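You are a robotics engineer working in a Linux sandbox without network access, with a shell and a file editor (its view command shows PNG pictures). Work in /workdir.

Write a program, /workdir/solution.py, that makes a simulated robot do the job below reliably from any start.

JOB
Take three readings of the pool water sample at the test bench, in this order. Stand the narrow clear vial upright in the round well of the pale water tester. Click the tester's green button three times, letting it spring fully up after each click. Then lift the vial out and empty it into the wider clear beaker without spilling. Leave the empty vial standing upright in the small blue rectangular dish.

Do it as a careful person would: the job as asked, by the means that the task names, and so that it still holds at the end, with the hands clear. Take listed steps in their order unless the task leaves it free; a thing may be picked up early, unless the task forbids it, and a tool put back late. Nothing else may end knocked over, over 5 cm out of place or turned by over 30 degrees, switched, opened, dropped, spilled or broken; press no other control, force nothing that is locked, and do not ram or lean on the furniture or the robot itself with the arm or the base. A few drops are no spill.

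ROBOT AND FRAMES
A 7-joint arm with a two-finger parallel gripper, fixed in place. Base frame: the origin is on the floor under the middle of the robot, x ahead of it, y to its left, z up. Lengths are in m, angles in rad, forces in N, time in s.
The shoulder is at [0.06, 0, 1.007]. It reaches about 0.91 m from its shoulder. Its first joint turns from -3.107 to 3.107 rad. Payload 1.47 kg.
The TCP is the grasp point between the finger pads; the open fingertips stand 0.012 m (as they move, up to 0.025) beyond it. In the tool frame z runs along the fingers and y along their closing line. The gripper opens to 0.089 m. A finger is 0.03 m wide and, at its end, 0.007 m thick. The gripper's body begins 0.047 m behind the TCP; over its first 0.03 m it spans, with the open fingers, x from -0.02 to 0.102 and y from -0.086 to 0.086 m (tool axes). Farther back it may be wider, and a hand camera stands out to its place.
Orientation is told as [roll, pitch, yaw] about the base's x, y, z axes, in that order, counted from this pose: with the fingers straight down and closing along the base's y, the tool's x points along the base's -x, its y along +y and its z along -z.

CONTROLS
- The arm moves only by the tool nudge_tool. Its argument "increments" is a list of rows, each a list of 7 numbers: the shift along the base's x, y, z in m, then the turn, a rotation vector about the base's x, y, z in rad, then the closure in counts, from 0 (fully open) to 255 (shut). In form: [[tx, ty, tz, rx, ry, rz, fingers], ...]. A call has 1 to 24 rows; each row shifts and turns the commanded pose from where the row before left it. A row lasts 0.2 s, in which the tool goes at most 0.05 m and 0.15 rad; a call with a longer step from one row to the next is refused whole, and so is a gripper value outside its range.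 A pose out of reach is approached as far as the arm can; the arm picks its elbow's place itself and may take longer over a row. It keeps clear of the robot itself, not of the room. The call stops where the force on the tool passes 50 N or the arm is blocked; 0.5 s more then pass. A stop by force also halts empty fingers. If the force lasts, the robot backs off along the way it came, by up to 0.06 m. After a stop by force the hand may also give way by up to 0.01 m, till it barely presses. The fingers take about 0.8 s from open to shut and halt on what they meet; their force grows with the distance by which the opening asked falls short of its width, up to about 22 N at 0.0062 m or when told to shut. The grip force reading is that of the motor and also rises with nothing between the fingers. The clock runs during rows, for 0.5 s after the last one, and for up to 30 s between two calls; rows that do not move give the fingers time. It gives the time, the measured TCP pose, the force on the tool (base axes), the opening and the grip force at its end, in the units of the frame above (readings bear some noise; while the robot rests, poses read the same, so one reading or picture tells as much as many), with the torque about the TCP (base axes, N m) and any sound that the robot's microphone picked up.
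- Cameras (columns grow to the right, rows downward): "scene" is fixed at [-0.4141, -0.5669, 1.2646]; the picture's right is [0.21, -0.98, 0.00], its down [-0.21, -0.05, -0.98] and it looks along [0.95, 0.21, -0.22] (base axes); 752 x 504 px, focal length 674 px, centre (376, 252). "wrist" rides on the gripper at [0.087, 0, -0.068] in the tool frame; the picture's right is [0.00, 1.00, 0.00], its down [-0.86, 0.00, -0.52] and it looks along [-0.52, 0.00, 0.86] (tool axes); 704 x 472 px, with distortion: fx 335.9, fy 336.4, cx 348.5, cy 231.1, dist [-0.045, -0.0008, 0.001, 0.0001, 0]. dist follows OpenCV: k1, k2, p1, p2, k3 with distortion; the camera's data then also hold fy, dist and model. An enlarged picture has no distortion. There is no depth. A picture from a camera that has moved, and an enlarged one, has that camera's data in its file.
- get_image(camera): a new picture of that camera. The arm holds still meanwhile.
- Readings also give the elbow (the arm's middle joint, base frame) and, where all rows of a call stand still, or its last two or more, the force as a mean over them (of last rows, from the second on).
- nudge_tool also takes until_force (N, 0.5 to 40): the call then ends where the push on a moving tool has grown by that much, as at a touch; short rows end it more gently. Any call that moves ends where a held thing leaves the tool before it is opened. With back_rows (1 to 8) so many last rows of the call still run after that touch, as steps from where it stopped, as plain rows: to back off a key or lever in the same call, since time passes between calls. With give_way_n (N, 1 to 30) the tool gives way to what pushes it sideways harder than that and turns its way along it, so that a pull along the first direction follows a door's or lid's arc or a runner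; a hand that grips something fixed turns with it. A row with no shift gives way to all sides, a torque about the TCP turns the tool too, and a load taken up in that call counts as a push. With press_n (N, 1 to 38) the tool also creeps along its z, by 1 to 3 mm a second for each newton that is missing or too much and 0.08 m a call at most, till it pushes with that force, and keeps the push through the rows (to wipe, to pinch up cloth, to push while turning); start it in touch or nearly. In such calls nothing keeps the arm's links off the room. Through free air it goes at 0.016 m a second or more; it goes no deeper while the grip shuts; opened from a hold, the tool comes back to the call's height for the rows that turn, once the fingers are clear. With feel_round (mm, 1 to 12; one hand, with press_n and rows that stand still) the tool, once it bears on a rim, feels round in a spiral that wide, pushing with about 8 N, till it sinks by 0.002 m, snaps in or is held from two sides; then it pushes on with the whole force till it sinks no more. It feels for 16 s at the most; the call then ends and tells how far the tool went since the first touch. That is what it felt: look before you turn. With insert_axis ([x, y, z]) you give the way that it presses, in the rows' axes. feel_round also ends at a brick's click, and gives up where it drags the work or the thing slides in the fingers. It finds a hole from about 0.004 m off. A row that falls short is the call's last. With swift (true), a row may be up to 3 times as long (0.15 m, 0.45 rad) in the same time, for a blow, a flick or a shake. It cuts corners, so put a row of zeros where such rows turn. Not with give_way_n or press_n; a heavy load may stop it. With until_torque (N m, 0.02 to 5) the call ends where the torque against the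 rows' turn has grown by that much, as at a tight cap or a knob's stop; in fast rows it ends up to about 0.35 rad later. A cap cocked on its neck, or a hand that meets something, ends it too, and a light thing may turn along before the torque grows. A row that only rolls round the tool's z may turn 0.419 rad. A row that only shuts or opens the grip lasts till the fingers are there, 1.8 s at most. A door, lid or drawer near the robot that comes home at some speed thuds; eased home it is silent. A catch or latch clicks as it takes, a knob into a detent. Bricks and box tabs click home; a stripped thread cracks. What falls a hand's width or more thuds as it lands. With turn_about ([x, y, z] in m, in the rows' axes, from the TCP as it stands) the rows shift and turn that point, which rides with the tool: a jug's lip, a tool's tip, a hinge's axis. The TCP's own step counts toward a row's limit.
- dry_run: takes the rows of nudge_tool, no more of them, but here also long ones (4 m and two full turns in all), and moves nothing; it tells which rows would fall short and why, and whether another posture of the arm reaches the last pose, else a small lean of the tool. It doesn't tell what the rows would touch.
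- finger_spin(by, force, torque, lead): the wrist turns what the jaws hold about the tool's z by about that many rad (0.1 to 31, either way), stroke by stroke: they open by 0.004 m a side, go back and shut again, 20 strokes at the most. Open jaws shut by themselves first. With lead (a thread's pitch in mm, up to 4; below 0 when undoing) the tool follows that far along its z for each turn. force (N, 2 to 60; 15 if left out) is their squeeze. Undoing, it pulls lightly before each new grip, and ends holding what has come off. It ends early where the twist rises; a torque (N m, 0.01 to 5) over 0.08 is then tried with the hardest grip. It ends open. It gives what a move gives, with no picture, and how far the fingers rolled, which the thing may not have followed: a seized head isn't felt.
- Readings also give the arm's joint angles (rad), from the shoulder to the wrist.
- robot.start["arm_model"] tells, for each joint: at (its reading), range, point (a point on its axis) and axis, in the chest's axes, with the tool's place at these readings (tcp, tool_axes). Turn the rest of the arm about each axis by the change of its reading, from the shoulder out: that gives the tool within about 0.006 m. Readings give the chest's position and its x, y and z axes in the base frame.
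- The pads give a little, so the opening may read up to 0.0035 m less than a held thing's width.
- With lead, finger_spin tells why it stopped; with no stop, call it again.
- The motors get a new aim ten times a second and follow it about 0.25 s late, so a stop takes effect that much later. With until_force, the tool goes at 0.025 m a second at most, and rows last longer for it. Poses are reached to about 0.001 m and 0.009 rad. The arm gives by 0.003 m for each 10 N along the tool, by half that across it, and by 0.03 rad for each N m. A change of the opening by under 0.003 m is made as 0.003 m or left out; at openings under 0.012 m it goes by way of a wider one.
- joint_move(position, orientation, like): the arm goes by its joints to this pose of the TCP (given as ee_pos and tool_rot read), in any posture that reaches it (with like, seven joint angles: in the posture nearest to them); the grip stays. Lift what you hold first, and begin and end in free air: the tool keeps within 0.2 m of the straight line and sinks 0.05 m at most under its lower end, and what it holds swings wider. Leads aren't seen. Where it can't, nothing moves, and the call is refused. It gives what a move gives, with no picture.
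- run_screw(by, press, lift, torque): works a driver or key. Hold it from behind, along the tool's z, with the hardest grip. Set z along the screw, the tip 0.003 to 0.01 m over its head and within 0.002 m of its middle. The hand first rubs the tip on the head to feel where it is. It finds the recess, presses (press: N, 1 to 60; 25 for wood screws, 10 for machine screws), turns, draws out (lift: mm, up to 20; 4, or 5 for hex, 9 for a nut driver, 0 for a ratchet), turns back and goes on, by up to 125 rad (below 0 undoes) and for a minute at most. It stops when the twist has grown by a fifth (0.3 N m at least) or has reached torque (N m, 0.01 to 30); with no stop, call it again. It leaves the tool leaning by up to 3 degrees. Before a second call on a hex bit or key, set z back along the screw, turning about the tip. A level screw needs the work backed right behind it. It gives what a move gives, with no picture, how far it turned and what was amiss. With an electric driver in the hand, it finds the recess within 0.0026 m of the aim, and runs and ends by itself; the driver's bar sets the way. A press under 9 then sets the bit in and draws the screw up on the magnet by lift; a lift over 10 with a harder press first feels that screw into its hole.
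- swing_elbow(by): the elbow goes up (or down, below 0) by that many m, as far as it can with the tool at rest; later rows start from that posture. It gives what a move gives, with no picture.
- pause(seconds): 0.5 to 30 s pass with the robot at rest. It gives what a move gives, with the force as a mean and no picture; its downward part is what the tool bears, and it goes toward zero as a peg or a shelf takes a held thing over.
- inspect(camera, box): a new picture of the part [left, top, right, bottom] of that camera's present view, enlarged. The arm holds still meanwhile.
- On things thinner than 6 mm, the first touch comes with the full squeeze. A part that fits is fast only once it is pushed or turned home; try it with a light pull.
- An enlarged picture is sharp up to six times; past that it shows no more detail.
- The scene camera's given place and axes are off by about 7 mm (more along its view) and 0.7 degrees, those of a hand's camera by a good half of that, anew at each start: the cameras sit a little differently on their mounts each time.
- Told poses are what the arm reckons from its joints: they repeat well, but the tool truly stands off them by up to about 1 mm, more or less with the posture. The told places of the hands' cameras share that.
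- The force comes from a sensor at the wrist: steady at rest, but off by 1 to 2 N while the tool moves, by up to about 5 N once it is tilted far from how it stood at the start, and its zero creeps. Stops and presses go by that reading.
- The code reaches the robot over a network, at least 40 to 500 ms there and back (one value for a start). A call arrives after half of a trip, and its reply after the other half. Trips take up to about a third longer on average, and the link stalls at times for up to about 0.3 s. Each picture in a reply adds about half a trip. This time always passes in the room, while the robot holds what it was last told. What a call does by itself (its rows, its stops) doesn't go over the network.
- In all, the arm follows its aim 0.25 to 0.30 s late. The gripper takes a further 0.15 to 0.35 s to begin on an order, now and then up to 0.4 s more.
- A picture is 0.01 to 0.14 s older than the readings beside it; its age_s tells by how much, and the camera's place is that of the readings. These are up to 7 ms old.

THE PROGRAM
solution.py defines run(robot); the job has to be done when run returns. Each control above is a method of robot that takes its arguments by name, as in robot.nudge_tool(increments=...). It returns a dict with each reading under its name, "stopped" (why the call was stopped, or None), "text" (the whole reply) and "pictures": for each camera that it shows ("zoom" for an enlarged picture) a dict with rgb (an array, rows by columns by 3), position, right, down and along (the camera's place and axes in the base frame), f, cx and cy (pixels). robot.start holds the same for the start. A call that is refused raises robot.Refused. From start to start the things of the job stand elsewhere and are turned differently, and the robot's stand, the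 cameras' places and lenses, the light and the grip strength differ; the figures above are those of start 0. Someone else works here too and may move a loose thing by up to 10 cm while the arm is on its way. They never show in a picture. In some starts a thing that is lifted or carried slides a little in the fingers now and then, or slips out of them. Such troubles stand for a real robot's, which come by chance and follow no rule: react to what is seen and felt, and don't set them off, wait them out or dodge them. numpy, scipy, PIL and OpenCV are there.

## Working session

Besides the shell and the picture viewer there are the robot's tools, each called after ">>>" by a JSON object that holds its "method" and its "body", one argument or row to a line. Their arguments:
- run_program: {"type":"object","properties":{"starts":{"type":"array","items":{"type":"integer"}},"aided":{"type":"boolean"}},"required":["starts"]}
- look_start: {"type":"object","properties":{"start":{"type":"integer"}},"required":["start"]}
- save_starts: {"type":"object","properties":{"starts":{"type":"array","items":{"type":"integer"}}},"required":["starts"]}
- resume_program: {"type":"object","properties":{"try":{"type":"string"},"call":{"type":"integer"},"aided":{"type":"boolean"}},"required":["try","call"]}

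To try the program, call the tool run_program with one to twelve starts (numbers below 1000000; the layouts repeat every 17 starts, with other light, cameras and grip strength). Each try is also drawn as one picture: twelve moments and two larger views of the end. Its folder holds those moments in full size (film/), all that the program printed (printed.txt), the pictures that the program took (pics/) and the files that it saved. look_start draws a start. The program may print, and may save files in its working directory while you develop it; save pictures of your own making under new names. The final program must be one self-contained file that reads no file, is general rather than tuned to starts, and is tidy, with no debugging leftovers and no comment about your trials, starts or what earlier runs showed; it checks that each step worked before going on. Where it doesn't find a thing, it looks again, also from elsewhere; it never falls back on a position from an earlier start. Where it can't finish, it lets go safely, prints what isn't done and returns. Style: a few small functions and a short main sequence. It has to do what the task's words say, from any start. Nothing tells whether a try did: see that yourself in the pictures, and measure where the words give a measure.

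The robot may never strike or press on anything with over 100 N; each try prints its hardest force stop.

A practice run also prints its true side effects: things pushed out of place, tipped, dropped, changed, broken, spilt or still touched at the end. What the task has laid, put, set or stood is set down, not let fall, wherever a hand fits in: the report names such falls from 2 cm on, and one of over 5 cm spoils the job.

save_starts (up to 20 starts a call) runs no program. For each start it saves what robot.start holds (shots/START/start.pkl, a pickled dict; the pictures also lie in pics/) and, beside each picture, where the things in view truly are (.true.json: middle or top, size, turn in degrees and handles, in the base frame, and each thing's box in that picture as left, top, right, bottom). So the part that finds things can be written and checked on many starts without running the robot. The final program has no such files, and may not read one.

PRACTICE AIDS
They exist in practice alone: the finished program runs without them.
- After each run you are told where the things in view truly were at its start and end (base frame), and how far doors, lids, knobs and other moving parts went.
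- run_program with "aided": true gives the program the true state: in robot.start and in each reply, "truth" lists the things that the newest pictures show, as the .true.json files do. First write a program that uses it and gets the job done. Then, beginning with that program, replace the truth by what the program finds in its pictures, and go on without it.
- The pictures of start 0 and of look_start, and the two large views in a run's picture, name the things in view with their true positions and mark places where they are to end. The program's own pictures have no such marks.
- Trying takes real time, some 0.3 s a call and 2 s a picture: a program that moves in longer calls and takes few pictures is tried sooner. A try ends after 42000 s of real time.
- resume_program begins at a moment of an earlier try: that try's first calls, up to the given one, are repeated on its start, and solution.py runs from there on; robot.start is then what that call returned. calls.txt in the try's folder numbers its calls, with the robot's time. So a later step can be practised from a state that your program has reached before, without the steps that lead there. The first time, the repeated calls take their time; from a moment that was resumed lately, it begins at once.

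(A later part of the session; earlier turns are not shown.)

>>> {"method": "run_program", "body": {
  "starts": [201,202,203,204,205,206,207,208,209,210,211,212]
}}

```text
start 201: the program ran to its end; ended at 212 s after 118 calls; force stops 0; side effects: none; picture: runs/031_start201/film.png
truly, at the start (base frame, m): sample vial middle [0.163, 0.553, 0.923], turned 179.0 degrees; water tester's well top [0.477, 0.435, 0.895], turned -45.0 degrees; test button middle [0.4, 0.357, 0.925], slid to -0.0 (shut 0.0, open 0.004); pool sample beaker middle [0.39, 0.691, 0.925], turned 144.0 degrees; reagent dish middle [0.557, 0.291, 0.885], turned 37.0 degrees
truly, at the end (base frame, m): sample vial middle [0.558, 0.293, 0.927], turned 153.0 degrees; water tester's well top [0.477, 0.435, 0.895], turned -45.0 degrees; test button middle [0.4, 0.357, 0.925], slid to -0.0 (shut 0.0, open 0.004); pool sample beaker middle [0.39, 0.691, 0.925], turned 144.0 degrees; reagent dish middle [0.557, 0.291, 0.885], turned 37.0 degrees; golf trolley battery middle [0.724, 0.173, 0.945], turned -45.0 degrees; pH reducer bottle middle [0.706, 0.484, 1.47], turned -45.0 degrees
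truly, parts that move: test button slides from 0 (shut) to 4 (open) mm: -0 at the start, -0 to 4 on the way, -0 at the end; unions drawer slides from 0 (shut) to 121 (open) mm: 0 at the start, 0 to 0 on the way, 0 at the end; caps drawer slides from 0 (shut) to 121 (open) mm: 0 at the start, 0 to 0 on the way, 0 at the end; reagent drawer slides from 0 (shut) to 361 (open) mm: 0 at the start, 0 to 0 on the way, 0 at the end; corks drawer slides from 0 (shut) to 121 (open) mm: 0 at the start, 0 to 0 on the way, 0 at the end; keys drawer slides from 0 (shut) to 121 (open) mm: 0 at the start, 0 to 0 on the way, 0 at the end; can press lever turns from 0 (shut) to 80 (open) degrees: -0 at the start, -0 to -0 on the way, -0 at the end
Done.

start 202: the program ran to its end; ended at 211 s after 119 calls; force stops 0; side effects: none; picture: runs/031_start202/film.png
truly, at the start (base frame, m): sample vial middle [0.426, 0.256, 0.923], turned 36.0 degrees; water tester's well top [0.595, 0.32, 0.895], turned -90.0 degrees; test button middle [0.485, 0.32, 0.925], slid to -0.0 (shut 0.0, open 0.004); pool sample beaker middle [0.357, 0.53, 0.925], turned 148.0 degrees; reagent dish middle [0.316, 0.182, 0.885], turned -116.0 degrees
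truly, at the end (base frame, m): sample vial middle [0.317, 0.182, 0.927], turned 160.0 degrees; water tester's well top [0.595, 0.32, 0.895], turned -90.0 degrees; test button middle [0.485, 0.32, 0.925], slid to -0.0 (shut 0.0, open 0.004); pool sample beaker middle [0.357, 0.53, 0.925], turned 148.0 degrees; reagent dish middle [0.316, 0.182, 0.885], turned -116.0 degrees; golf trolley battery middle [0.519, -0.04, 0.945], turned -90.0 degrees; unions drawer middle [0.797, 0.48, 1.264], slid to 0.0 (shut 0.0, open 0.121)
truly, parts that move: test button slides from 0 (shut) to 4 (open) mm: -0 at the start, -0 to 4 on the way, -0 at the end; unions drawer slides from 0 (shut) to 121 (open) mm: 0 at the start, 0 to 0 on the way, 0 at the end; caps drawer slides from 0 (shut) to 121 (open) mm: 0 at the start, 0 to 0 on the way, 0 at the end; can press lever turns from 0 (shut) to 80 (open) degrees: -0 at the start, -0 to -0 on the way, -0 at the end
Done.

start 203: the program ran to its end; ended at 218 s after 118 calls; force stops 0; side effects: none; picture: runs/031_start203/film.png
truly, at the start (base frame, m): sample vial middle [0.143, 0.546, 0.923], turned 59.0 degrees; water tester's well top [0.336, 0.718, 0.895], turned -45.0 degrees; test button middle [0.258, 0.64, 0.925], slid to -0.0 (shut 0.0, open 0.004); pool sample beaker middle [0.089, 0.782, 0.925], turned 15.0 degrees; reagent dish middle [0.261, 0.484, 0.885], turned -123.0 degrees
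truly, at the end (base frame, m): sample vial middle [0.26, 0.484, 0.927], turned -27.0 degrees; water tester's well top [0.336, 0.718, 0.895], turned -45.0 degrees; test button middle [0.258, 0.64, 0.925], slid to -0.0 (shut 0.0, open 0.004); pool sample beaker middle [0.089, 0.782, 0.925], turned 15.0 degrees; reagent dish middle [0.261, 0.484, 0.885], turned -123.0 degrees; golf trolley battery middle [0.558, 0.431, 0.945], turned -45.0 degrees
truly, parts that move: test button slides from 0 (shut) to 4 (open) mm: -0 at the start, -0 to 4 on the way, -0 at the end; reagent drawer slides from 0 (shut) to 361 (open) mm: 0 at the start, 0 to 0 on the way, 0 at the end; unions drawer slides from 0 (shut) to 121 (open) mm: 0 at the start, 0 to 0 on the way, 0 at the end; corks drawer slides from 0 (shut) to 121 (open) mm: 0 at the start, 0 to 0 on the way, 0 at the end; keys drawer slides from 0 (shut) to 121 (open) mm: 0 at the start, 0 to 0 on the way, 0 at the end; can press lever turns from 0 (shut) to 80 (open) degrees: -0 at the start, -0 to -0 on the way, -0 at the end
Done.

start 204: the program ran to its end; ended at 245 s after 119 calls; force stops 0; side effects: none; picture: runs/031_start204/film.png
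truly, at the start (base frame, m): sample vial middle [0.451, -0.745, 0.923], turned 180.0 degrees; water tester's well top [0.42, -0.595, 0.895], turned 180.0 degrees; test button middle [0.42, -0.485, 0.925], slid to -0.0 (shut 0.0, open 0.004); pool sample beaker middle [0.564, -0.693, 0.925], turned 118.0 degrees; reagent dish middle [0.322, -0.331, 0.885], turned -69.0 degrees
truly, at the end (base frame, m): sample vial middle [0.32, -0.332, 0.927], turned -109.0 degrees; water tester's well top [0.42, -0.595, 0.895], turned 180.0 degrees; test button middle [0.42, -0.485, 0.925], slid to -0.0 (shut 0.0, open 0.004); pool sample beaker middle [0.564, -0.693, 0.925], turned 118.0 degrees; reagent dish middle [0.322, -0.331, 0.885], turned -69.0 degrees
truly, parts that move: test button slides from 0 (shut) to 4 (open) mm: -0 at the start, -0 to 4 on the way, -0 at the end; reagent drawer slides from 0 (shut) to 361 (open) mm: 0 at the start, 0 to 0 on the way, 0 at the end; unions drawer slides from 0 (shut) to 121 (open) mm: 0 at the start, 0 to 0 on the way, 0 at the end; socket switch turns from -7 (shut) to 7 (open) degrees: -7 at the start, -7 to -7 on the way, -7 at the end; second socket switch turns from -7 (shut) to 7 (open) degrees: 7 at the start, 7 to 7 on the way, 7 at the end; caps drawer slides from 0 (shut) to 121 (open) mm: 0 at the start, 0 to 0 on the way, 0 at the end; corks drawer slides from 0 (shut) to 121 (open) mm: 0 at the start, 0 to 0 on the way, 0 at the end; keys drawer slides from 0 (shut) to 121 (open) mm: 0 at the start, 0 to 0 on the way, 0 at the end
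Done.

start 205: the program ran to its end; ended at 204 s after 119 calls; force stops 0; side effects: none; picture: runs/031_start205/film.png
truly, at the start (base frame, m): sample vial middle [0.567, -0.447, 0.923], turned -137.0 degrees; water tester's well top [0.435, -0.406, 0.895], turned -135.0 degrees; test button middle [0.357, -0.329, 0.925], slid to -0.0 (shut 0.0, open 0.004); pool sample beaker middle [0.697, -0.243, 0.925], turned -131.0 degrees; reagent dish middle [0.244, -0.711, 0.885], turned -86.0 degrees
truly, at the end (base frame, m): sample vial middle [0.246, -0.713, 0.927], turned 168.0 degrees; water tester's well top [0.435, -0.406, 0.895], turned -135.0 degrees; test button middle [0.357, -0.329, 0.925], slid to -0.0 (shut 0.0, open 0.004); pool sample beaker middle [0.697, -0.243, 0.925], turned -131.0 degrees; reagent dish middle [0.244, -0.711, 0.885], turned -86.0 degrees; pH reducer bottle middle [0.394, -0.722, 1.47], turned -114.0 degrees; pH reducer bottle middle [0.484, -0.635, 1.47], turned -135.0 degrees
truly, parts that move: test button slides from 0 (shut) to 4 (open) mm: -0 at the start, -0 to 4 on the way, -0 at the end; unions drawer slides from 0 (shut) to 121 (open) mm: 0 at the start, 0 to 0 on the way, 0 at the end; caps drawer slides from 0 (shut) to 121 (open) mm: 0 at the start, 0 to 0 on the way, 0 at the end; corks drawer slides from 0 (shut) to 121 (open) mm: 0 at the start, 0 to 0 on the way, 0 at the end; keys drawer slides from 0 (shut) to 121 (open) mm: 0 at the start, 0 to 0 on the way, 0 at the end; can press lever turns from 0 (shut) to 80 (open) degrees: -0 at the start, -0 to -0 on the way, -0 at the end; socket switch turns from -7 (shut) to 7 (open) degrees: -7 at the start, -7 to -7 on the way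, -7 at the end; second socket switch turns from -7 (shut) to 7 (open) degrees: 7 at the start, 7 to 7 on the way, 7 at the end
Done.

start 206: the program ran to its end; ended at 216 s after 122 calls; force stops 0; side effects: none; picture: runs/031_start206/film.png
truly, at the start (base frame, m): sample vial middle [0.238, 0.278, 0.923], turned 152.0 degrees; water tester's well top [0.477, 0.435, 0.895], turned -45.0 degrees; test button middle [0.4, 0.357, 0.925], slid to -0.0 (shut 0.0, open 0.004); pool sample beaker middle [0.393, 0.561, 0.925], turned 151.0 degrees; reagent dish middle [0.407, 0.165, 0.885], turned 19.0 degrees
truly, at the end (base frame, m): sample vial middle [0.407, 0.163, 0.927], turned 118.0 degrees; water tester's well top [0.477, 0.435, 0.895], turned -45.0 degrees; test button middle [0.4, 0.357, 0.925], slid to -0.0 (shut 0.0, open 0.004); pool sample beaker middle [0.393, 0.561, 0.925], turned 151.0 degrees; reagent dish middle [0.407, 0.165, 0.885], turned 19.0 degrees; golf trolley battery middle [0.708, 0.156, 0.945], turned -45.0 degrees
truly, parts that move: test button slides from 0 (shut) to 4 (open) mm: -0 at the start, -0 to 4 on the way, -0 at the end; unions drawer slides from 0 (shut) to 121 (open) mm: 0 at the start, 0 to 0 on the way, 0 at the end; caps drawer slides from 0 (shut) to 121 (open) mm: 0 at the start, 0 to 0 on the way, 0 at the end; corks drawer slides from 0 (shut) to 121 (open) mm: 0 at the start, 0 to 0 on the way, 0 at the end; keys drawer slides from 0 (shut) to 121 (open) mm: 0 at the start, 0 to 0 on the way, 0 at the end; pins drawer slides from 0 (shut) to 121 (open) mm: 0 at the start, 0 to 0 on the way, 0 at the end; can press lever turns from 0 (shut) to 80 (open) degrees: -0 at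 the start, -0 to -0 on the way, -0 at the end; bulbs drawer slides from 0 (shut) to 121 (open) mm: 0 at the start, 0 to 0 on the way, 0 at the end
Done.

start 207: the program ran to its end; ended at 241 s after 172 calls; force stops 0; side effects: vial tipped; spilled 24 ml or g; vial was dropped, not set down; something was spilt; picture: runs/031_start207/film.png
truly, at the start (base frame, m): sample vial middle [0.287, 0.585, 0.923], turned -7.0 degrees; water tester's well top [0.477, 0.435, 0.895], turned -45.0 degrees; test button middle [0.4, 0.357, 0.925], slid to -0.0 (shut 0.0, open 0.004); pool sample beaker middle [0.26, 0.752, 0.925], turned -108.0 degrees; reagent dish middle [0.75, 0.415, 0.885], turned 165.0 degrees
truly, at the end (base frame, m): sample vial middle [0.328, 0.581, 0.9], turned 41.0 degrees; water tester's well top [0.477, 0.435, 0.895], turned -45.0 degrees; test button middle [0.4, 0.357, 0.925], slid to -0.0 (shut 0.0, open 0.004); pool sample beaker middle [0.26, 0.752, 0.925], turned -108.0 degrees; reagent dish middle [0.75, 0.415, 0.885], turned 165.0 degrees
truly, parts that move: test button slides from 0 (shut) to 4 (open) mm: -0 at the start, -0 to -0 on the way, -0 at the end; unions drawer slides from 0 (shut) to 121 (open) mm: 0 at the start, 0 to 0 on the way, 0 at the end; caps drawer slides from 0 (shut) to 121 (open) mm: 0 at the start, 0 to 0 on the way, 0 at the end; corks drawer slides from 0 (shut) to 121 (open) mm: 0 at the start, 0 to 0 on the way, 0 at the end; keys drawer slides from 0 (shut) to 121 (open) mm: 0 at the start, 0 to 0 on the way, 0 at the end; pins drawer slides from 0 (shut) to 121 (open) mm: 0 at the start, 0 to 0 on the way, 0 at the end; can press lever turns from 0 (shut) to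 80 (open) degrees: -0 at the start, -0 to -0 on the way, -0 at the end; bulbs drawer slides from 0 (shut) to 121 (open) mm: 0 at the start, 0 to 0 on the way, 0 at the end
load_tester: the vial has slid in the fingers
load_tester: the arm stopped: stopped in row 9: the held thing left the tool; the commanded pose is now the measured one
load_tester: the vial is nowhere to be seen
load_tester: the vial is nowhere to be seen
Not done: load_tester, click, click, click, empty_vial, park_vial

start 208: the program ran to its end; ended at 247 s after 119 calls; force stops 0; side effects: none; picture: runs/031_start208/film.png
truly, at the start (base frame, m): sample vial middle [0.215, 0.344, 0.923], turned -14.0 degrees; water tester's well top [0.619, 0.293, 0.895], turned -45.0 degrees; test button middle [0.541, 0.216, 0.925], slid to -0.0 (shut 0.0, open 0.004); pool sample beaker middle [0.654, 0.494, 0.925], turned -75.0 degrees; reagent dish middle [0.386, 0.116, 0.885], turned 178.0 degrees
truly, at the end (base frame, m): sample vial middle [0.386, 0.116, 0.927], turned 53.0 degrees; water tester's well top [0.619, 0.293, 0.895], turned -45.0 degrees; test button middle [0.541, 0.216, 0.925], slid to -0.0 (shut 0.0, open 0.004); pool sample beaker middle [0.654, 0.494, 0.925], turned -75.0 degrees; reagent dish middle [0.386, 0.116, 0.885], turned 178.0 degrees; unions drawer middle [0.648, 0.549, 1.264], slid to 0.0 (shut 0.0, open 0.121)
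truly, parts that move: test button slides from 0 (shut) to 4 (open) mm: -0 at the start, -0 to 4 on the way, -0 at the end; unions drawer slides from 0 (shut) to 121 (open) mm: 0 at the start, 0 to 0 on the way, 0 at the end; caps drawer slides from 0 (shut) to 121 (open) mm: 0 at the start, 0 to 0 on the way, 0 at the end; corks drawer slides from 0 (shut) to 121 (open) mm: 0 at the start, 0 to 0 on the way, 0 at the end; keys drawer slides from 0 (shut) to 121 (open) mm: 0 at the start, 0 to 0 on the way, 0 at the end; can press lever turns from 0 (shut) to 80 (open) degrees: -0 at the start, -0 to -0 on the way, -0 at the end; pins drawer slides from 0 (shut) to 121 (open) mm: 0 at the start, 0 to 0 on the way, 0 at the end; bulbs drawer slides from 0 (shut) to 121 (open) mm: 0 at the start, 0 to 0 on the way, 0 at the end
Done.

start 209: the program ran to its end; ended at 289 s after 140 calls; force stops 0; side effects: none; picture: runs/031_start209/film.png
truly, at the start (base frame, m): sample vial middle [0.289, 0.79, 0.923], turned -11.0 degrees; water tester's well top [0.336, 0.576, 0.895], turned -45.0 degrees; test button middle [0.258, 0.498, 0.925], slid to -0.0 (shut 0.0, open 0.004); pool sample beaker middle [0.415, 0.646, 0.925], turned -34.0 degrees; reagent dish middle [0.622, 0.615, 0.885], turned -37.0 degrees
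truly, at the end (base frame, m): sample vial middle [0.622, 0.616, 0.927], turned -23.0 degrees; water tester's well top [0.336, 0.576, 0.895], turned -45.0 degrees; test button middle [0.258, 0.498, 0.925], slid to -0.0 (shut 0.0, open 0.004); pool sample beaker middle [0.415, 0.646, 0.925], turned -34.0 degrees; reagent dish middle [0.622, 0.615, 0.885], turned -37.0 degrees
truly, parts that move: test button slides from 0 (shut) to 4 (open) mm: -0 at the start, -0 to 4 on the way, -0 at the end; unions drawer slides from 0 (shut) to 121 (open) mm: 0 at the start, 0 to 0 on the way, 0 at the end; caps drawer slides from 0 (shut) to 121 (open) mm: 0 at the start, 0 to 0 on the way, 0 at the end; corks drawer slides from 0 (shut) to 121 (open) mm: 0 at the start, 0 to 0 on the way, 0 at the end; keys drawer slides from 0 (shut) to 121 (open) mm: 0 at the start, 0 to 0 on the way, 0 at the end; can press lever turns from 0 (shut) to 80 (open) degrees: -0 at the start, -0 to -0 on the way, -0 at the end; socket switch turns from -7 (shut) to 7 (open) degrees: -7 at the start, -7 to -7 on the way, -7 at the end
load_tester: the vial has slid in the fingers
Done.

start 210: the program ran to its end; ended at 202 s after 118 calls; force stops 0; side effects: none; picture: runs/031_start210/film.png
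truly, at the start (base frame, m): sample vial middle [0.563, -0.592, 0.923], turned 177.0 degrees; water tester's well top [0.32, -0.795, 0.895], turned 180.0 degrees; test button middle [0.32, -0.685, 0.925], slid to -0.0 (shut 0.0, open 0.004); pool sample beaker middle [0.656, -0.58, 0.925], turned -147.0 degrees; reagent dish middle [0.323, -0.514, 0.885], turned 134.0 degrees
truly, at the end (base frame, m): sample vial middle [0.323, -0.514, 0.927], turned 153.0 degrees; water tester's well top [0.32, -0.795, 0.895], turned 180.0 degrees; test button middle [0.32, -0.685, 0.925], slid to -0.0 (shut 0.0, open 0.004); pool sample beaker middle [0.656, -0.58, 0.925], turned -147.0 degrees; reagent dish middle [0.323, -0.514, 0.885], turned 134.0 degrees
truly, parts that move: test button slides from 0 (shut) to 4 (open) mm: -0 at the start, -0 to 4 on the way, -0 at the end; reagent drawer slides from 0 (shut) to 361 (open) mm: 0 at the start, 0 to 0 on the way, 0 at the end; unions drawer slides from 0 (shut) to 121 (open) mm: 0 at the start, 0 to 0 on the way, 0 at the end; caps drawer slides from 0 (shut) to 121 (open) mm: 0 at the start, 0 to 0 on the way, 0 at the end; corks drawer slides from 0 (shut) to 121 (open) mm: 0 at the start, 0 to 0 on the way, 0 at the end; keys drawer slides from 0 (shut) to 121 (open) mm: 0 at the start, 0 to 0 on the way, 0 at the end; can press lever turns from 0 (shut) to 80 (open) degrees: -0 at the start, -0 to -0 on the way, -0 at the end
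Done.

start 211: the program ran to its end; ended at 305 s after 155 calls; force stops 0; side effects: none; picture: runs/031_start211/film.png
truly, at the start (base frame, m): sample vial middle [0.784, 0.249, 0.923], turned 62.0 degrees; water tester's well top [0.718, -0.123, 0.895], turned -135.0 degrees; test button middle [0.64, -0.046, 0.925], slid to -0.0 (shut 0.0, open 0.004); pool sample beaker middle [0.65, 0.059, 0.925], turned 66.0 degrees; reagent dish middle [0.489, -0.075, 0.885], turned 87.0 degrees
truly, at the end (base frame, m): sample vial middle [0.487, -0.076, 0.927], turned 66.0 degrees; water tester's well top [0.718, -0.123, 0.895], turned -135.0 degrees; test button middle [0.64, -0.046, 0.925], slid to -0.0 (shut 0.0, open 0.004); pool sample beaker middle [0.65, 0.059, 0.925], turned 66.0 degrees; reagent dish middle [0.489, -0.075, 0.885], turned 87.0 degrees; golf trolley battery middle [0.407, -0.322, 0.945], turned -135.0 degrees
truly, parts that move: test button slides from 0 (shut) to 4 (open) mm: -0 at the start, -0 to 4 on the way, -0 at the end; unions drawer slides from 0 (shut) to 121 (open) mm: 0 at the start, 0 to 0 on the way, 0 at the end; caps drawer slides from 0 (shut) to 121 (open) mm: 0 at the start, 0 to 0 on the way, 0 at the end; corks drawer slides from 0 (shut) to 121 (open) mm: 0 at the start, 0 to 0 on the way, 0 at the end; keys drawer slides from 0 (shut) to 121 (open) mm: 0 at the start, 0 to 0 on the way, 0 at the end; hooks drawer slides from 0 (shut) to 121 (open) mm: 0 at the start, 0 to 0 on the way, 0 at the end; nuts drawer slides from 0 (shut) to 121 (open) mm: 0 at the start, 0 to 0 on the way, 0 at the end; can press lever turns from 0 (shut) to 80 (open) degrees: -0 at the start, -0 to -0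 on the way, -0 at the end
empty_vial: the vial has slid in the fingers
empty_vial: the arm stopped: stopped in row 17: the held thing left the tool; the commanded pose is now the measured one
Done.

start 212: the program ran to its end; ended at 231 s after 119 calls; force stops 0; side effects: none; picture: runs/031_start212/film.png
truly, at the start (base frame, m): sample vial middle [-0.009, 0.546, 0.923], turned -45.0 degrees; water tester's well top [0.18, 0.595, 0.895], turned 0.0 degrees; test button middle [0.18, 0.485, 0.925], slid to -0.0 (shut 0.0, open 0.004); pool sample beaker middle [0.07, 0.772, 0.925], turned -162.0 degrees; reagent dish middle [0.46, 0.388, 0.885], turned 73.0 degrees
truly, at the end (base frame, m): sample vial middle [0.461, 0.385, 0.927], turned -97.0 degrees; water tester's well top [0.18, 0.595, 0.895], turned 0.0 degrees; test button middle [0.18, 0.485, 0.925], slid to -0.0 (shut 0.0, open 0.004); pool sample beaker middle [0.07, 0.772, 0.925], turned -161.0 degrees; reagent dish middle [0.46, 0.388, 0.885], turned 73.0 degrees; golf trolley battery middle [0.54, 0.575, 0.945], turned 0.0 degrees
truly, parts that move: test button slides from 0 (shut) to 4 (open) mm: -0 at the start, -0 to 4 on the way, -0 at the end; unions drawer slides from 0 (shut) to 121 (open) mm: 0 at the start, 0 to 0 on the way, 0 at the end; caps drawer slides from 0 (shut) to 121 (open) mm: 0 at the start, 0 to 0 on the way, 0 at the end; reagent drawer slides from 0 (shut) to 361 (open) mm: 0 at the start, 0 to 0 on the way, 0 at the end; corks drawer slides from 0 (shut) to 121 (open) mm: 0 at the start, 0 to 0 on the way, 0 at the end; keys drawer slides from 0 (shut) to 121 (open) mm: 0 at the start, 0 to 0 on the way, 0 at the end; pins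 drawer slides from 0 (shut) to 121 (open) mm: 0 at the start, 0 to 0 on the way, 0 at the end; can press lever turns from 0 (shut) to 80 (open) degrees: -0 at the start, -0 to -0 on the way, -0 at the end
Done.
```

```bash
cd /workdir && ls runs | tail -15 && cat runs/031_start207/printed.txt && cat runs/031_start207/calls.txt | cut -c1-220 && ls runs/031_start207/pics runs/031_start207/film
```

```text
030_start12
030_start16
030_start2
031_start201
031_start202
031_start203
031_start204
031_start205
031_start206
031_start207
031_start208
031_start209
031_start210
031_start211
031_start212
load_tester: the vial has slid in the fingers
load_tester: the arm stopped: stopped in row 9: the held thing left the tool; the commanded pose is now the measured one
load_tester: the vial is nowhere to be seen
load_tester: the vial is nowhere to be seen
Not done: load_tester, click, click, click, empty_vial, park_vial
1 0.1 s get_image
2 3.9 s joint_move
3 6.2 s nudge_tool
4 7.4 s pause
5 7.7 s get_image
6 8.1 s dry_run
7 10.5 s nudge_tool
8 11.7 s pause
9 12.0 s get_image
10 12.4 s dry_run
11 15.4 s nudge_tool
12 16.6 s pause
13 16.9 s get_image
14 17.3 s dry_run
15 19.9 s nudge_tool
16 21.1 s pause
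17 21.4 s get_image
18 21.8 s dry_run
19 25.6 s nudge_tool
20 26.8 s pause
21 27.0 s get_image
22 27.5 s dry_run
23 30.2 s nudge_tool
24 31.5 s pause
25 31.7 s get_image
26 38.8 s dry_run
27 42.4 s nudge_tool
28 43.6 s pause
29 43.8 s get_image
30 46.2 s nudge_tool
31 46.5 s dry_run
32 50.3 s nudge_tool
33 51.6 s pause
34 51.8 s get_image
35 54.9 s nudge_tool
36 56.2 s pause
37 56.4 s get_image
38 58.6 s nudge_tool
39 60.8 s nudge_tool
40 62.9 s nudge_tool
41 67.1 s nudge_tool
42 68.4 s pause
43 68.6 s get_image
44 71.3 s nudge_tool
45 74.2 s nudge_tool
46 75.4 s pause
47 75.6 s get_image
48 79.3 s nudge_tool
49 81.7 s nudge_tool
50 82.9 s pause
51 83.2 s get_image
52 85.2 s nudge_tool
53 85.6 s dry_run
54 89.0 s nudge_tool
55 90.2 s pause
56 90.4 s get_image
57 93.5 s nudge_tool
58 94.8 s pause
59 95.0 s get_image
60 97.1 s nudge_tool
61 99.3 s nudge_tool
62 101.5 s nudge_tool
63 105.7 s nudge_tool
64 106.9 s pause
65 107.1 s get_image
66 108.8 s dry_run
67 111.3 s nudge_tool
68 113.5 s nudge_tool
69 114.9 s nudge_tool
70 116.1 s pause
71 116.3 s get_image
72 116.9 s dry_run
73 119.0 s nudge_tool
74 120.3 s pause
75 120.5 s get_image
76 121.0 s dry_run
77 123.6 s nudge_tool
78 124.8 s pause
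79 125.0 s get_image
80 125.6 s dry_run
81 128.2 s nudge_tool
82 129.4 s pause
83 129.6 s get_image
84 130.2 s dry_run
85 132.8 s nudge_tool
86 134.0 s pause
87 134.2 s get_image
88 134.7 s dry_run
89 137.3 s nudge_tool
90 138.5 s pause
91 138.7 s get_image
92 139.3 s dry_run
93 141.8 s nudge_tool
94 143.1 s pause
95 143.3 s get_image
96 143.8 s dry_run
97 146.4 s nudge_tool
98 147.7 s pause
99 147.9 s get_image
100 148.6 s dry_run
101 151.7 s nudge_tool
102 152.9 s pause
103 153.2 s get_image
104 153.7 s dry_run
105 156.7 s nudge_tool
106 157.9 s pause
107 158.1 s get_image
108 158.7 s dry_run
109 161.3 s nudge_tool
110 162.5 s pause
111 162.7 s get_image
112 163.3 s dry_run
113 166.7 s nudge_tool
114 167.9 s pause
115 168.1 s get_image
116 168.7 s dry_run
117 174.1 s nudge_tool
118 175.3 s pause
119 175.5 s get_image
120 177.1 s nudge_tool
121 178.3 s pause
122 178.6 s get_image
123 179.1 s dry_run
124 181.5 s nudge_tool
125 182.7 s pause
126 182.9 s get_image
127 183.5 s dry_run
128 186.1 s nudge_tool
129 187.3 s pause
130 187.5 s get_image
131 188.0 s dry_run
132 190.6 s nudge_tool
133 191.8 s pause
134 192.0 s get_image
135 192.6 s dry_run
136 195.2 s nudge_tool
137 196.4 s pause
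138 196.6 s get_image
139 197.1 s dry_run
140 199.7 s nudge_tool
141 200.9 s pause
142 201.2 s get_image
143 201.7 s dry_run
144 204.3 s nudge_tool
145 205.5 s pause
146 205.7 s get_image
147 206.3 s dry_run
148 209.0 s nudge_tool
149 210.3 s pause
150 210.5 s get_image
151 211.0 s dry_run
152 213.6 s nudge_tool
153 214.8 s pause
154 215.0 s get_image
155 215.6 s dry_run
156 218.2 s nudge_tool
157 219.4 s pause
158 219.6 s get_image
159 220.2 s dry_run
160 223.3 s nudge_tool
161 224.6 s pause
162 224.8 s get_image
163 225.3 s dry_run
164 228.5 s nudge_tool
165 229.7 s pause
166 229.9 s get_image
167 230.5 s dry_run
168 235.9 s nudge_tool
169 237.1 s pause
170 237.3 s get_image
171 237.9 s dry_run
172 241.1 s nudge_tool
runs/031_start207/film:
00_0s.png
01_12s.png
02_31s.png
03_50s.png
04_68s.png
05_85s.png
06_97s.png
07_119s.png
08_142s.png
09_174s.png
10_206s.png
11_241s.png

runs/031_start207/pics:
000_scene.json
000_scene.png
000_wrist.json
000_wrist.png
001_scene.json
001_scene.png
006_wrist.json
006_wrist.png
011_wrist.json
011_wrist.png
015_wrist.json
015_wrist.png
020_wrist.json
020_wrist.png
025_wrist.json
025_wrist.png
030_wrist.json
030_wrist.png
035_wrist.json
035_wrist.png
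042_wrist.json
042_wrist.png
046_wrist.json
046_wrist.png
054_wrist.json
054_wrist.png
059_wrist.json
059_wrist.png
064_wrist.json
064_wrist.png
070_wrist.json
070_wrist.png
074_wrist.json
074_wrist.png
082_wrist.json
082_wrist.png
089_wrist.json
089_wrist.png
094_wrist.json
094_wrist.png
098_wrist.json
098_wrist.png
103_wrist.json
103_wrist.png
108_wrist.json
108_wrist.png
112_wrist.json
112_wrist.png
117_wrist.json
117_wrist.png
121_wrist.json
121_wrist.png
126_wrist.json
126_wrist.png
130_wrist.json
130_wrist.png
135_wrist.json
135_wrist.png
139_wrist.json
139_wrist.png
144_wrist.json
144_wrist.png
147_wrist.json
147_wrist.png
151_wrist.json
151_wrist.png
156_wrist.json
156_wrist.png
160_wrist.json
160_wrist.png
165_wrist.json
165_wrist.png
169_wrist.json
169_wrist.png
174_wrist.json
174_wrist.png
178_wrist.json
178_wrist.png
182_wrist.json
182_wrist.png
187_wrist.json
187_wrist.png
191_wrist.json
191_wrist.png
196_wrist.json
196_wrist.png
200_wrist.json
200_wrist.png
```

```bash
cd /workdir && ls src && cat build.sh && wc -l solution.py && sed -n 1,330p solution.py
```

```text
a_head.py
b_plan.py
c_arm.py
d_see.py
e_bench.py
f_job.py
x_aided.py
y_stress.py
z_rec.py
cd /workdir; cat src/a_head.py src/b_plan.py src/c_arm.py src/d_see.py src/e_bench.py src/f_job.py > solution.py
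[ "$1" = final ] || cat src/z_rec.py >> solution.py
python -m py_compile solution.py; wc -l solution.py
1004 solution.py
"""Test a pool water sample: vial into the tester, three clicks, pour it back, vial into the dish."""
from collections import namedtuple
from contextlib import suppress
from copy import copy
from itertools import product

import cv2
import numpy as np
from scipy.spatial.transform import Rotation

UP = np.array([0.0, 0.0, 1.0])
SHOULDER = np.array([0.06, 0.0, 1.007])
TOOL_DOWN = np.diag([-1.0, 1.0, -1.0])

# Heights and sizes of the things (m).
BENCH_Z = 0.88
WELL_FLOOR_Z, WELL_RIM_Z = 0.896, 0.928
BUTTON_Z, BUTTON_R, BUTTON_TRAVEL, BUTTON_TO_WELL = 0.929, 0.011, 0.004, 0.11
VIAL_H, VIAL_R, BORE_R = 0.085, 0.02, 0.0186
BEAKER_RIM_Z = 0.97
DISH_FLOOR_Z, DISH_RIM_Z = 0.884, 0.89
BATTERY_TOP_Z = 0.955

# Places and directions in the tool frame.
ACROSS = np.array([0.0, 1.0, 0.0])
GRIP_POINT = np.array([-0.014, 0.0, 0.0235])    # between the pads' lowest corners, on the vial's axis
PRESSING_EDGE = np.array([-0.013, 0.0, 0.025])  # of the shut fingertips
CAMERA, SIGHT = np.array([0.087, 0.0, -0.068]), np.array([-0.33, 0.0, 0.944])

GRIP_DEPTH = 0.049                       # of the grip point under the vial's rim: just clear of the well
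HOVER = 0.06                             # height of the straight approach from above
OPEN, AJAR, TIGHT = 0.089, 0.068, 0.031  # gripper openings

# Heights of the TCP on its way: the vial is carried just high enough to pass over the beaker.
FREE_HEIGHTS, LOADED_HEIGHTS = (1.06, 1.3), (1.05, 1.06)

# The open fingertips: their distance, and the point between them in the hand camera's axes.
FINGERTIP_SPAN, FINGERTIP_MIDDLE = 0.097, np.array([0.0006, 0.0239, 0.1032])

# The room's fittings and the bolted tester, as boxes (low corner, high corner) in the bench
# frame: origin under the well, x toward the wall, y to the left along the bench.
FITTINGS = [
    ((-0.35, -0.86, 0.0), (0.29, 0.80, BENCH_Z)),        # bench
    ((0.29, -1.0, 0.0), (0.5, 1.0, 2.5)),                # wall
    ((0.10, 0.07, 1.21), (0.3, 0.73, 1.8)),              # drawer cabinet
    ((0.07, -0.86, 1.315), (0.3, -0.01, 1.6)),           # shelf
    ((0.20, -0.125, 1.19), (0.3, -0.105, 1.32)),         # shelf bracket
    ((-0.16, 0.46, BENCH_Z), (0.06, 0.62, 0.905)),       # can press: base
    ((-0.03, 0.475, BENCH_Z), (0.05, 0.61, 1.045)),      # can press: plate
    ((-0.03, 0.52, BENCH_Z), (0.04, 0.56, 1.27)),        # can press: lever
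    ((0.11, 0.49, BENCH_Z), (0.26, 0.79, 0.96)),         # tray of cans
    ((-0.05, -0.80, BENCH_Z), (0.10, -0.51, 0.95)),      # charger
]
TESTER = [
    ((-0.132, -0.067, BENCH_Z), (-0.036, 0.067, 0.92)),      # body
    ((-0.036, -0.067, BENCH_Z), (0.033, 0.067, 0.894)),      # foot of the well
    ((-0.121, -0.011, BENCH_Z), (-0.099, 0.011, BUTTON_Z)),  # button
]

# The other things as upright solids round their rims: half sides, radius, height over the rim.
BODIES = {
    "well": [((0, 0), 0.027, 0)],
    "vial": [((0, 0), VIAL_R, 0)],
    "beaker": [((0, 0), 0.042, 0)],
    "battery": [((0.075, 0.055), 0, 0.002), ((0.055, 0.01), 0, 0.055)],
}
MOUTH_Z = {"well": WELL_FLOOR_Z + VIAL_H, "dish": DISH_FLOOR_Z + VIAL_H}


# ---------------------------------------------------------------- poses and clearance
# A pose is (x, y, z, swing, tilt, roll): the TCP, then in degrees the fingers' heading off the
# line from the shoulder, their tilt from straight down (camera on top) and their roll.

def unit(v):
    return v / np.linalg.norm(v, axis=-1, keepdims=True)


def at_height(points, z):
    return points * np.array([1, 1, 0]) + z * UP


def polar(point):
    d = np.asarray(point)[..., :2] - SHOULDER[:2]
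    return np.arctan2(d[..., 1], d[..., 0]), np.linalg.norm(d, axis=-1)


def from_polar(azimuth, radius):
    return SHOULDER[:2] + np.stack([radius * np.cos(azimuth), radius * np.sin(azimuth)], -1)


def axes_of(poses):
    poses = np.asarray(poses)
    swing, tilt, roll = np.radians(poses[..., 3:]).T
    angles = np.stack([polar(poses)[0] + swing + np.pi, tilt + np.pi, roll], -1)
    return Rotation.from_euler("ZYZ", angles).as_matrix()


def pose_for(point, offset, swing, tilt, roll=0.0):
    """The pose that brings the tool-frame offset to the point."""
    pose = np.array([*point, swing, tilt, roll], float)
    pose[:3] -= axes_of(pose) @ offset
    pose[3] += np.degrees(polar(point)[0] - polar(pose)[0])
    return pose


def raised(pose, by):
    return pose + np.array([0, 0, by, 0, 0, 0])


def between(start, end, shares):
    """Poses on the way from start to end, swinging round the shoulder."""
    a, b = (np.array([*polar(p), *p[2:]]) for p in (start, end))
    way = a + np.outer(shares, b - a)
    return np.column_stack([from_polar(way[:, 0], way[:, 1]), way[:, 2:]])


def through(*poses, steps=12):
    shares = np.linspace(0, 1, steps)
    return np.vstack([between(a, b, shares) for a, b in zip(poses, poses[1:])])


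def hand_spheres(opening):
    """Rows of (x, y, z, radius) in the tool frame that cover the gripper and its camera."""
    half, tip = opening / 2, 0.025 - 0.013 * (opening / OPEN) ** 2.7
    side = [(x, half + 0.005, tip - z, 0.008) for x in (-0.008, 0.008) for z in (0.007, 0.02, 0.035)]
    side += [(0, half + 0.009, tip - 0.046, 0.015), (0, half + 0.028, tip - 0.062, 0.012),
             (0, 0.047 + half * 0.65, tip - 0.078, 0.012), (0, 0.026, -0.068, 0.03),
             (0, 0.018, -0.1, 0.036), (0, 0.01, -0.135, 0.04)]
    middle = [(0, 0, -0.068, 0.03), (-0.04, 0, -0.1, 0.029), (0.094, 0, -0.084, 0.022),
              (0.06, 0, -0.11, 0.015), (0, 0, -0.17, 0.05), (0, 0, -0.21, 0.045), (0, 0, -0.255, 0.048)]
    return np.array(side + [(x, -y, z, r) for x, y, z, r in side] + middle)


# How the vial sits in the fingers: the middle of its mouth and its axis, in the tool frame.
Hold = namedtuple("Hold", "mouth axis")


def planned_hold(tilt):
    axis = np.array([np.sin(np.radians(tilt)), 0, -np.cos(np.radians(tilt))])
    return Hold(GRIP_POINT + GRIP_DEPTH * axis, axis)


def upright_tilt(hold):
    return np.degrees(np.arctan2(hold.axis[0], -hold.axis[2]))


def loaded_spheres(hold):
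    vial = [(*(hold.mouth - hold.axis * depth), VIAL_R + 0.002) for depth in (0.012, 0.04, 0.07)]
    return np.vstack([hand_spheres(2 * VIAL_R), vial])


def arm_spheres(poses, axes):
    """Points along the forearm, and a margin that shrinks as the elbow or the wrist gets straight."""
    along = axes[:, :, 2]
    hub = poses[:, :3] - 0.247 * along
    inward = SHOULDER - hub
    wrist = hub + 0.076 * unit(inward - along * np.sum(inward * along, 1, keepdims=True))
    span = np.linalg.norm(wrist - SHOULDER, axis=1, keepdims=True)
    out = (wrist - SHOULDER) / span
    run = (0.298 ** 2 - 0.351 ** 2 + span ** 2) / (2 * span)
    rise = np.sqrt(np.maximum(0.298 ** 2 - run ** 2, 0))
    elbow = SHOULDER + run * out + rise * unit(UP - out * out[:, 2:])
    forearm = np.stack([wrist + (elbow - wrist) * s for s in (0, 0.2, 0.45, 0.7, 1)], 1)
    bend = np.sum(unit(wrist - elbow) * unit(hub - wrist), 1, keepdims=True)
    return forearm, np.hstack([0.648 - span, span - 0.22, 0.007 + 0.1 * np.maximum(bend, 0) ** 2]).min(1)


def solid(centre, half, z_low, z_high, radius=0.0, yaw=0.0):
    """An upright box with half sides `half`, grown sideways by the radius."""
    return (*centre[:2], (z_low + z_high) / 2, *half[:2], (z_high - z_low) / 2, radius, yaw)


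def gaps(points, solids):
    """The distance from each point to each solid."""
    solids = np.array(solids)
    x, y, z = np.moveaxis(points[..., None, :] - solids[:, :3], -1, 0)
    cos, sin = np.cos(solids[:, 7]), np.sin(solids[:, 7])
    side = np.hypot(np.maximum(abs(x * cos + y * sin) - solids[:, 3], 0),
                    np.maximum(abs(y * cos - x * sin) - solids[:, 4], 0)) - solids[:, 6]
    return np.hypot(np.maximum(side, 0), np.maximum(abs(z) - solids[:, 5], 0))


def margins(poses, spheres, solids):
    """For each pose, the least of the room left to any solid and the arm's own margin."""
    axes = axes_of(poses)
    forearm, own = arm_spheres(poses, axes)
    points = np.concatenate([poses[:, None, :3] + spheres[:, :3] @ axes.transpose(0, 2, 1), forearm], 1)
    radii = np.concatenate([spheres[:, 3], np.full(forearm.shape[1], 0.055)])
    return np.minimum((gaps(points, solids) - radii[:, None]).min((1, 2)), own)


# ---------------------------------------------------------------- planning
# A plan is a row of poses; planners give the workable ones as (merit, plan), best first.

SWINGS = (0, 12, -12, 24, -24, 36, -36, 48, -48, 60, -60, 75, -75)


def best_first(rated):
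    return sorted(rated, key=lambda item: -item[0])


def ranked(plans, drawbacks, spheres, solids):
    room = [margins(plan, spheres, solids).min() for plan in plans]
    return best_first((min(margin, 0.025) - drawback, plan)
                      for margin, drawback, plan in zip(room, drawbacks, plans) if margin > 0.002)


def plan_visits(point, offset, tilts, spheres, solids):
    """Ways to bring a tool point straight down on a point, from the hover on; the first tilt is preferred."""
    choices = list(product(tilts, SWINGS))
    poses = [pose_for(point, offset, swing, tilt) for tilt, swing in choices]
    drawbacks = [1e-4 * abs(swing) + 2e-4 * abs(tilt - tilts[0]) for tilt, swing in choices]
    return ranked([through(raised(pose, HOVER), pose, steps=4) for pose in poses], drawbacks, spheres, solids)


def plan_views(point, distance, tilts, spheres, solids):
    """Poses from which the hand camera sees the point past the fingers; the first tilt is preferred."""
    choices = list(product(tilts, SWINGS[:1] + SWINGS[3::4] + SWINGS[4::4], (1, 0.85, 1.15)))
    plans = [pose_for(point, CAMERA + SIGHT * distance * scale, swing, tilt)[None] for tilt, swing, scale in choices]
    drawbacks = [2e-4 * (abs(swing) + abs(tilt - tilts[0])) + 0.02 * abs(scale - 1) for tilt, swing, scale in choices]
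    return ranked(plans, drawbacks, spheres + (0, 0, 0, 0.02), solids)


def pour_poses(beaker, hold, swing, way):
    """From upright just above the beaker's side, roll the vial mouth down with its lowest lip over the beaker."""
    mouth, axis = hold
    azimuth, radius = polar(beaker)
    spot = from_polar(azimuth, np.clip(0.86, radius - 0.01, radius))
    tilt = upright_tilt(hold)
    last_tilt = max(114 - tilt, tilt)
    poses = []
    for roll in np.arange(0, 166, 5.0):
        lean = np.interp(roll, (0, 60, 165), (tilt, tilt if radius < 0.82 else last_tilt, last_tilt))
        axes = axes_of([*spot, 0, swing, lean, way * max(roll, 45)])
        lip = mouth - VIAL_R * unit(axes[2] - axis * (axes[2] @ axis))
        tipped = np.degrees(np.arccos(axes[2] @ axis)) * min(roll / 45, 1)
        short = np.interp(tipped, (0, 35, 55, 90), (0.05, 0.027, 0.011, 0.005))
        above = np.interp(tipped, (0, 35, 55, 90), (0.097, 0.082, 0.042, 0.028))
        point = (*(spot - short * unit((axes @ axis)[:2])), BEAKER_RIM_Z + above)
        poses.append(pose_for(point, lip, swing + np.degrees(azimuth - polar(point)[0]), lean, way * roll))
    return np.array(poses)


def plan_pours(beaker, hold, solids):
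    """Ways to pour; a hand turned well off the arm's line keeps the wrist away from its straight pose."""
    choices = list(product(sorted(set(np.abs(SWINGS))), (1, -1)))
    plans = [pour_poses(beaker, hold, way * swing, way) for swing, way in choices]
    return ranked(plans, [1e-4 * abs(swing - 48) for swing, _ in choices], loaded_spheres(hold), solids)


def plan_routes(start, goal, spheres, solids, heights):
    """Lists of waypoints from start to goal that keep clear of the solids; the best stay within the heights."""
    middle = between(start, goal, [0.5])[0]
    routes = [[start, goal]]
    for z in (1.03, heights[0], 1.08, 1.11):
        leave, arrive = (raised(pose, max(z - pose[2], 0)) for pose in (start, goal))
        routes += [[start, leave, arrive, goal], [start, leave, goal], [start, arrive, goal]]
        for like, radius in product((start, middle, goal), (0.48, 0.58, 0.68)):
            via = np.array([*from_polar(polar(like)[0], radius), max(z + 0.02, like[2]), *middle[3:]])
            routes += [[start, via, goal], [start, leave, via, arrive, goal]]
    rated = []
    for route in routes:
        poses = through(*route)
        room = margins(poses, spheres, solids)
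        steps = np.linalg.norm(np.diff(poses[:, :3], axis=0), axis=1)
        cramped = (np.maximum(0.04 - room, 0) / 0.012) ** 2 + 50 * abs(poses[:, 2] - np.clip(poses[:, 2], *heights))
        if room.min() > min(0.006, room[0] - 0.001, room[-1] - 0.001):
            rated.append((-steps @ (1 + cramped[1:]), route))
    return [route for _, route in best_first(rated)]


# ---------------------------------------------------------------- driving the arm

class Trouble(Exception):
    """A step did not work."""


class NoWay(Trouble):
    """The arm can't get there from its present posture."""


class Missing(Trouble):
    """A thing was looked for everywhere in vain."""


class Slid(Trouble):
    """The vial has slid too far in the fingers to be carried on."""


class Arm:
    """Moves the robot through poses and keeps its latest readings."""

    def __init__(self, robot):
        self.robot, self.reading, self.closure = robot, robot.start, 0
        self.hold = None

    @property
    def tcp(self):
        return np.array(self.reading["ee_pos"])

    @property
    def axes(self):
        return Rotation.from_euler("xyz", self.reading["tool_rot"]).as_matrix() @ TOOL_DOWN

    @property
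    def pose(self):
        x, y, z = Rotation.from_euler("z", -polar(self.tcp)[0]).apply(self.axes[:, 2])
        angles = np.arctan2([y, np.hypot(x, y), -self.axes[2, 1]], [x, -z, self.axes[2, 0]])
        return np.concatenate([self.tcp, np.degrees(angles)])

    @property
    def wound_up(self):
        return np.abs(self.reading["joint angles"])[2::2].max() > 2.3

    @property
    def spheres(self):
        return loaded_spheres(self.hold) if self.hold else hand_spheres(max(self.reading["opening"], 0))

    @property
    def gripping(self):
        return abs(self.reading["opening"] - 2 * VIAL_R) < 0.005

    def nudge(self, rows, **options):
        self.reading = self.robot.nudge_tool(increments=np.asarray(rows, float).tolist(), **options)
        return self.reading["stopped"]

    def settle(self):
        """Wait until the hand has come to rest."""
        for _ in range(6):
            before = self.tcp
```

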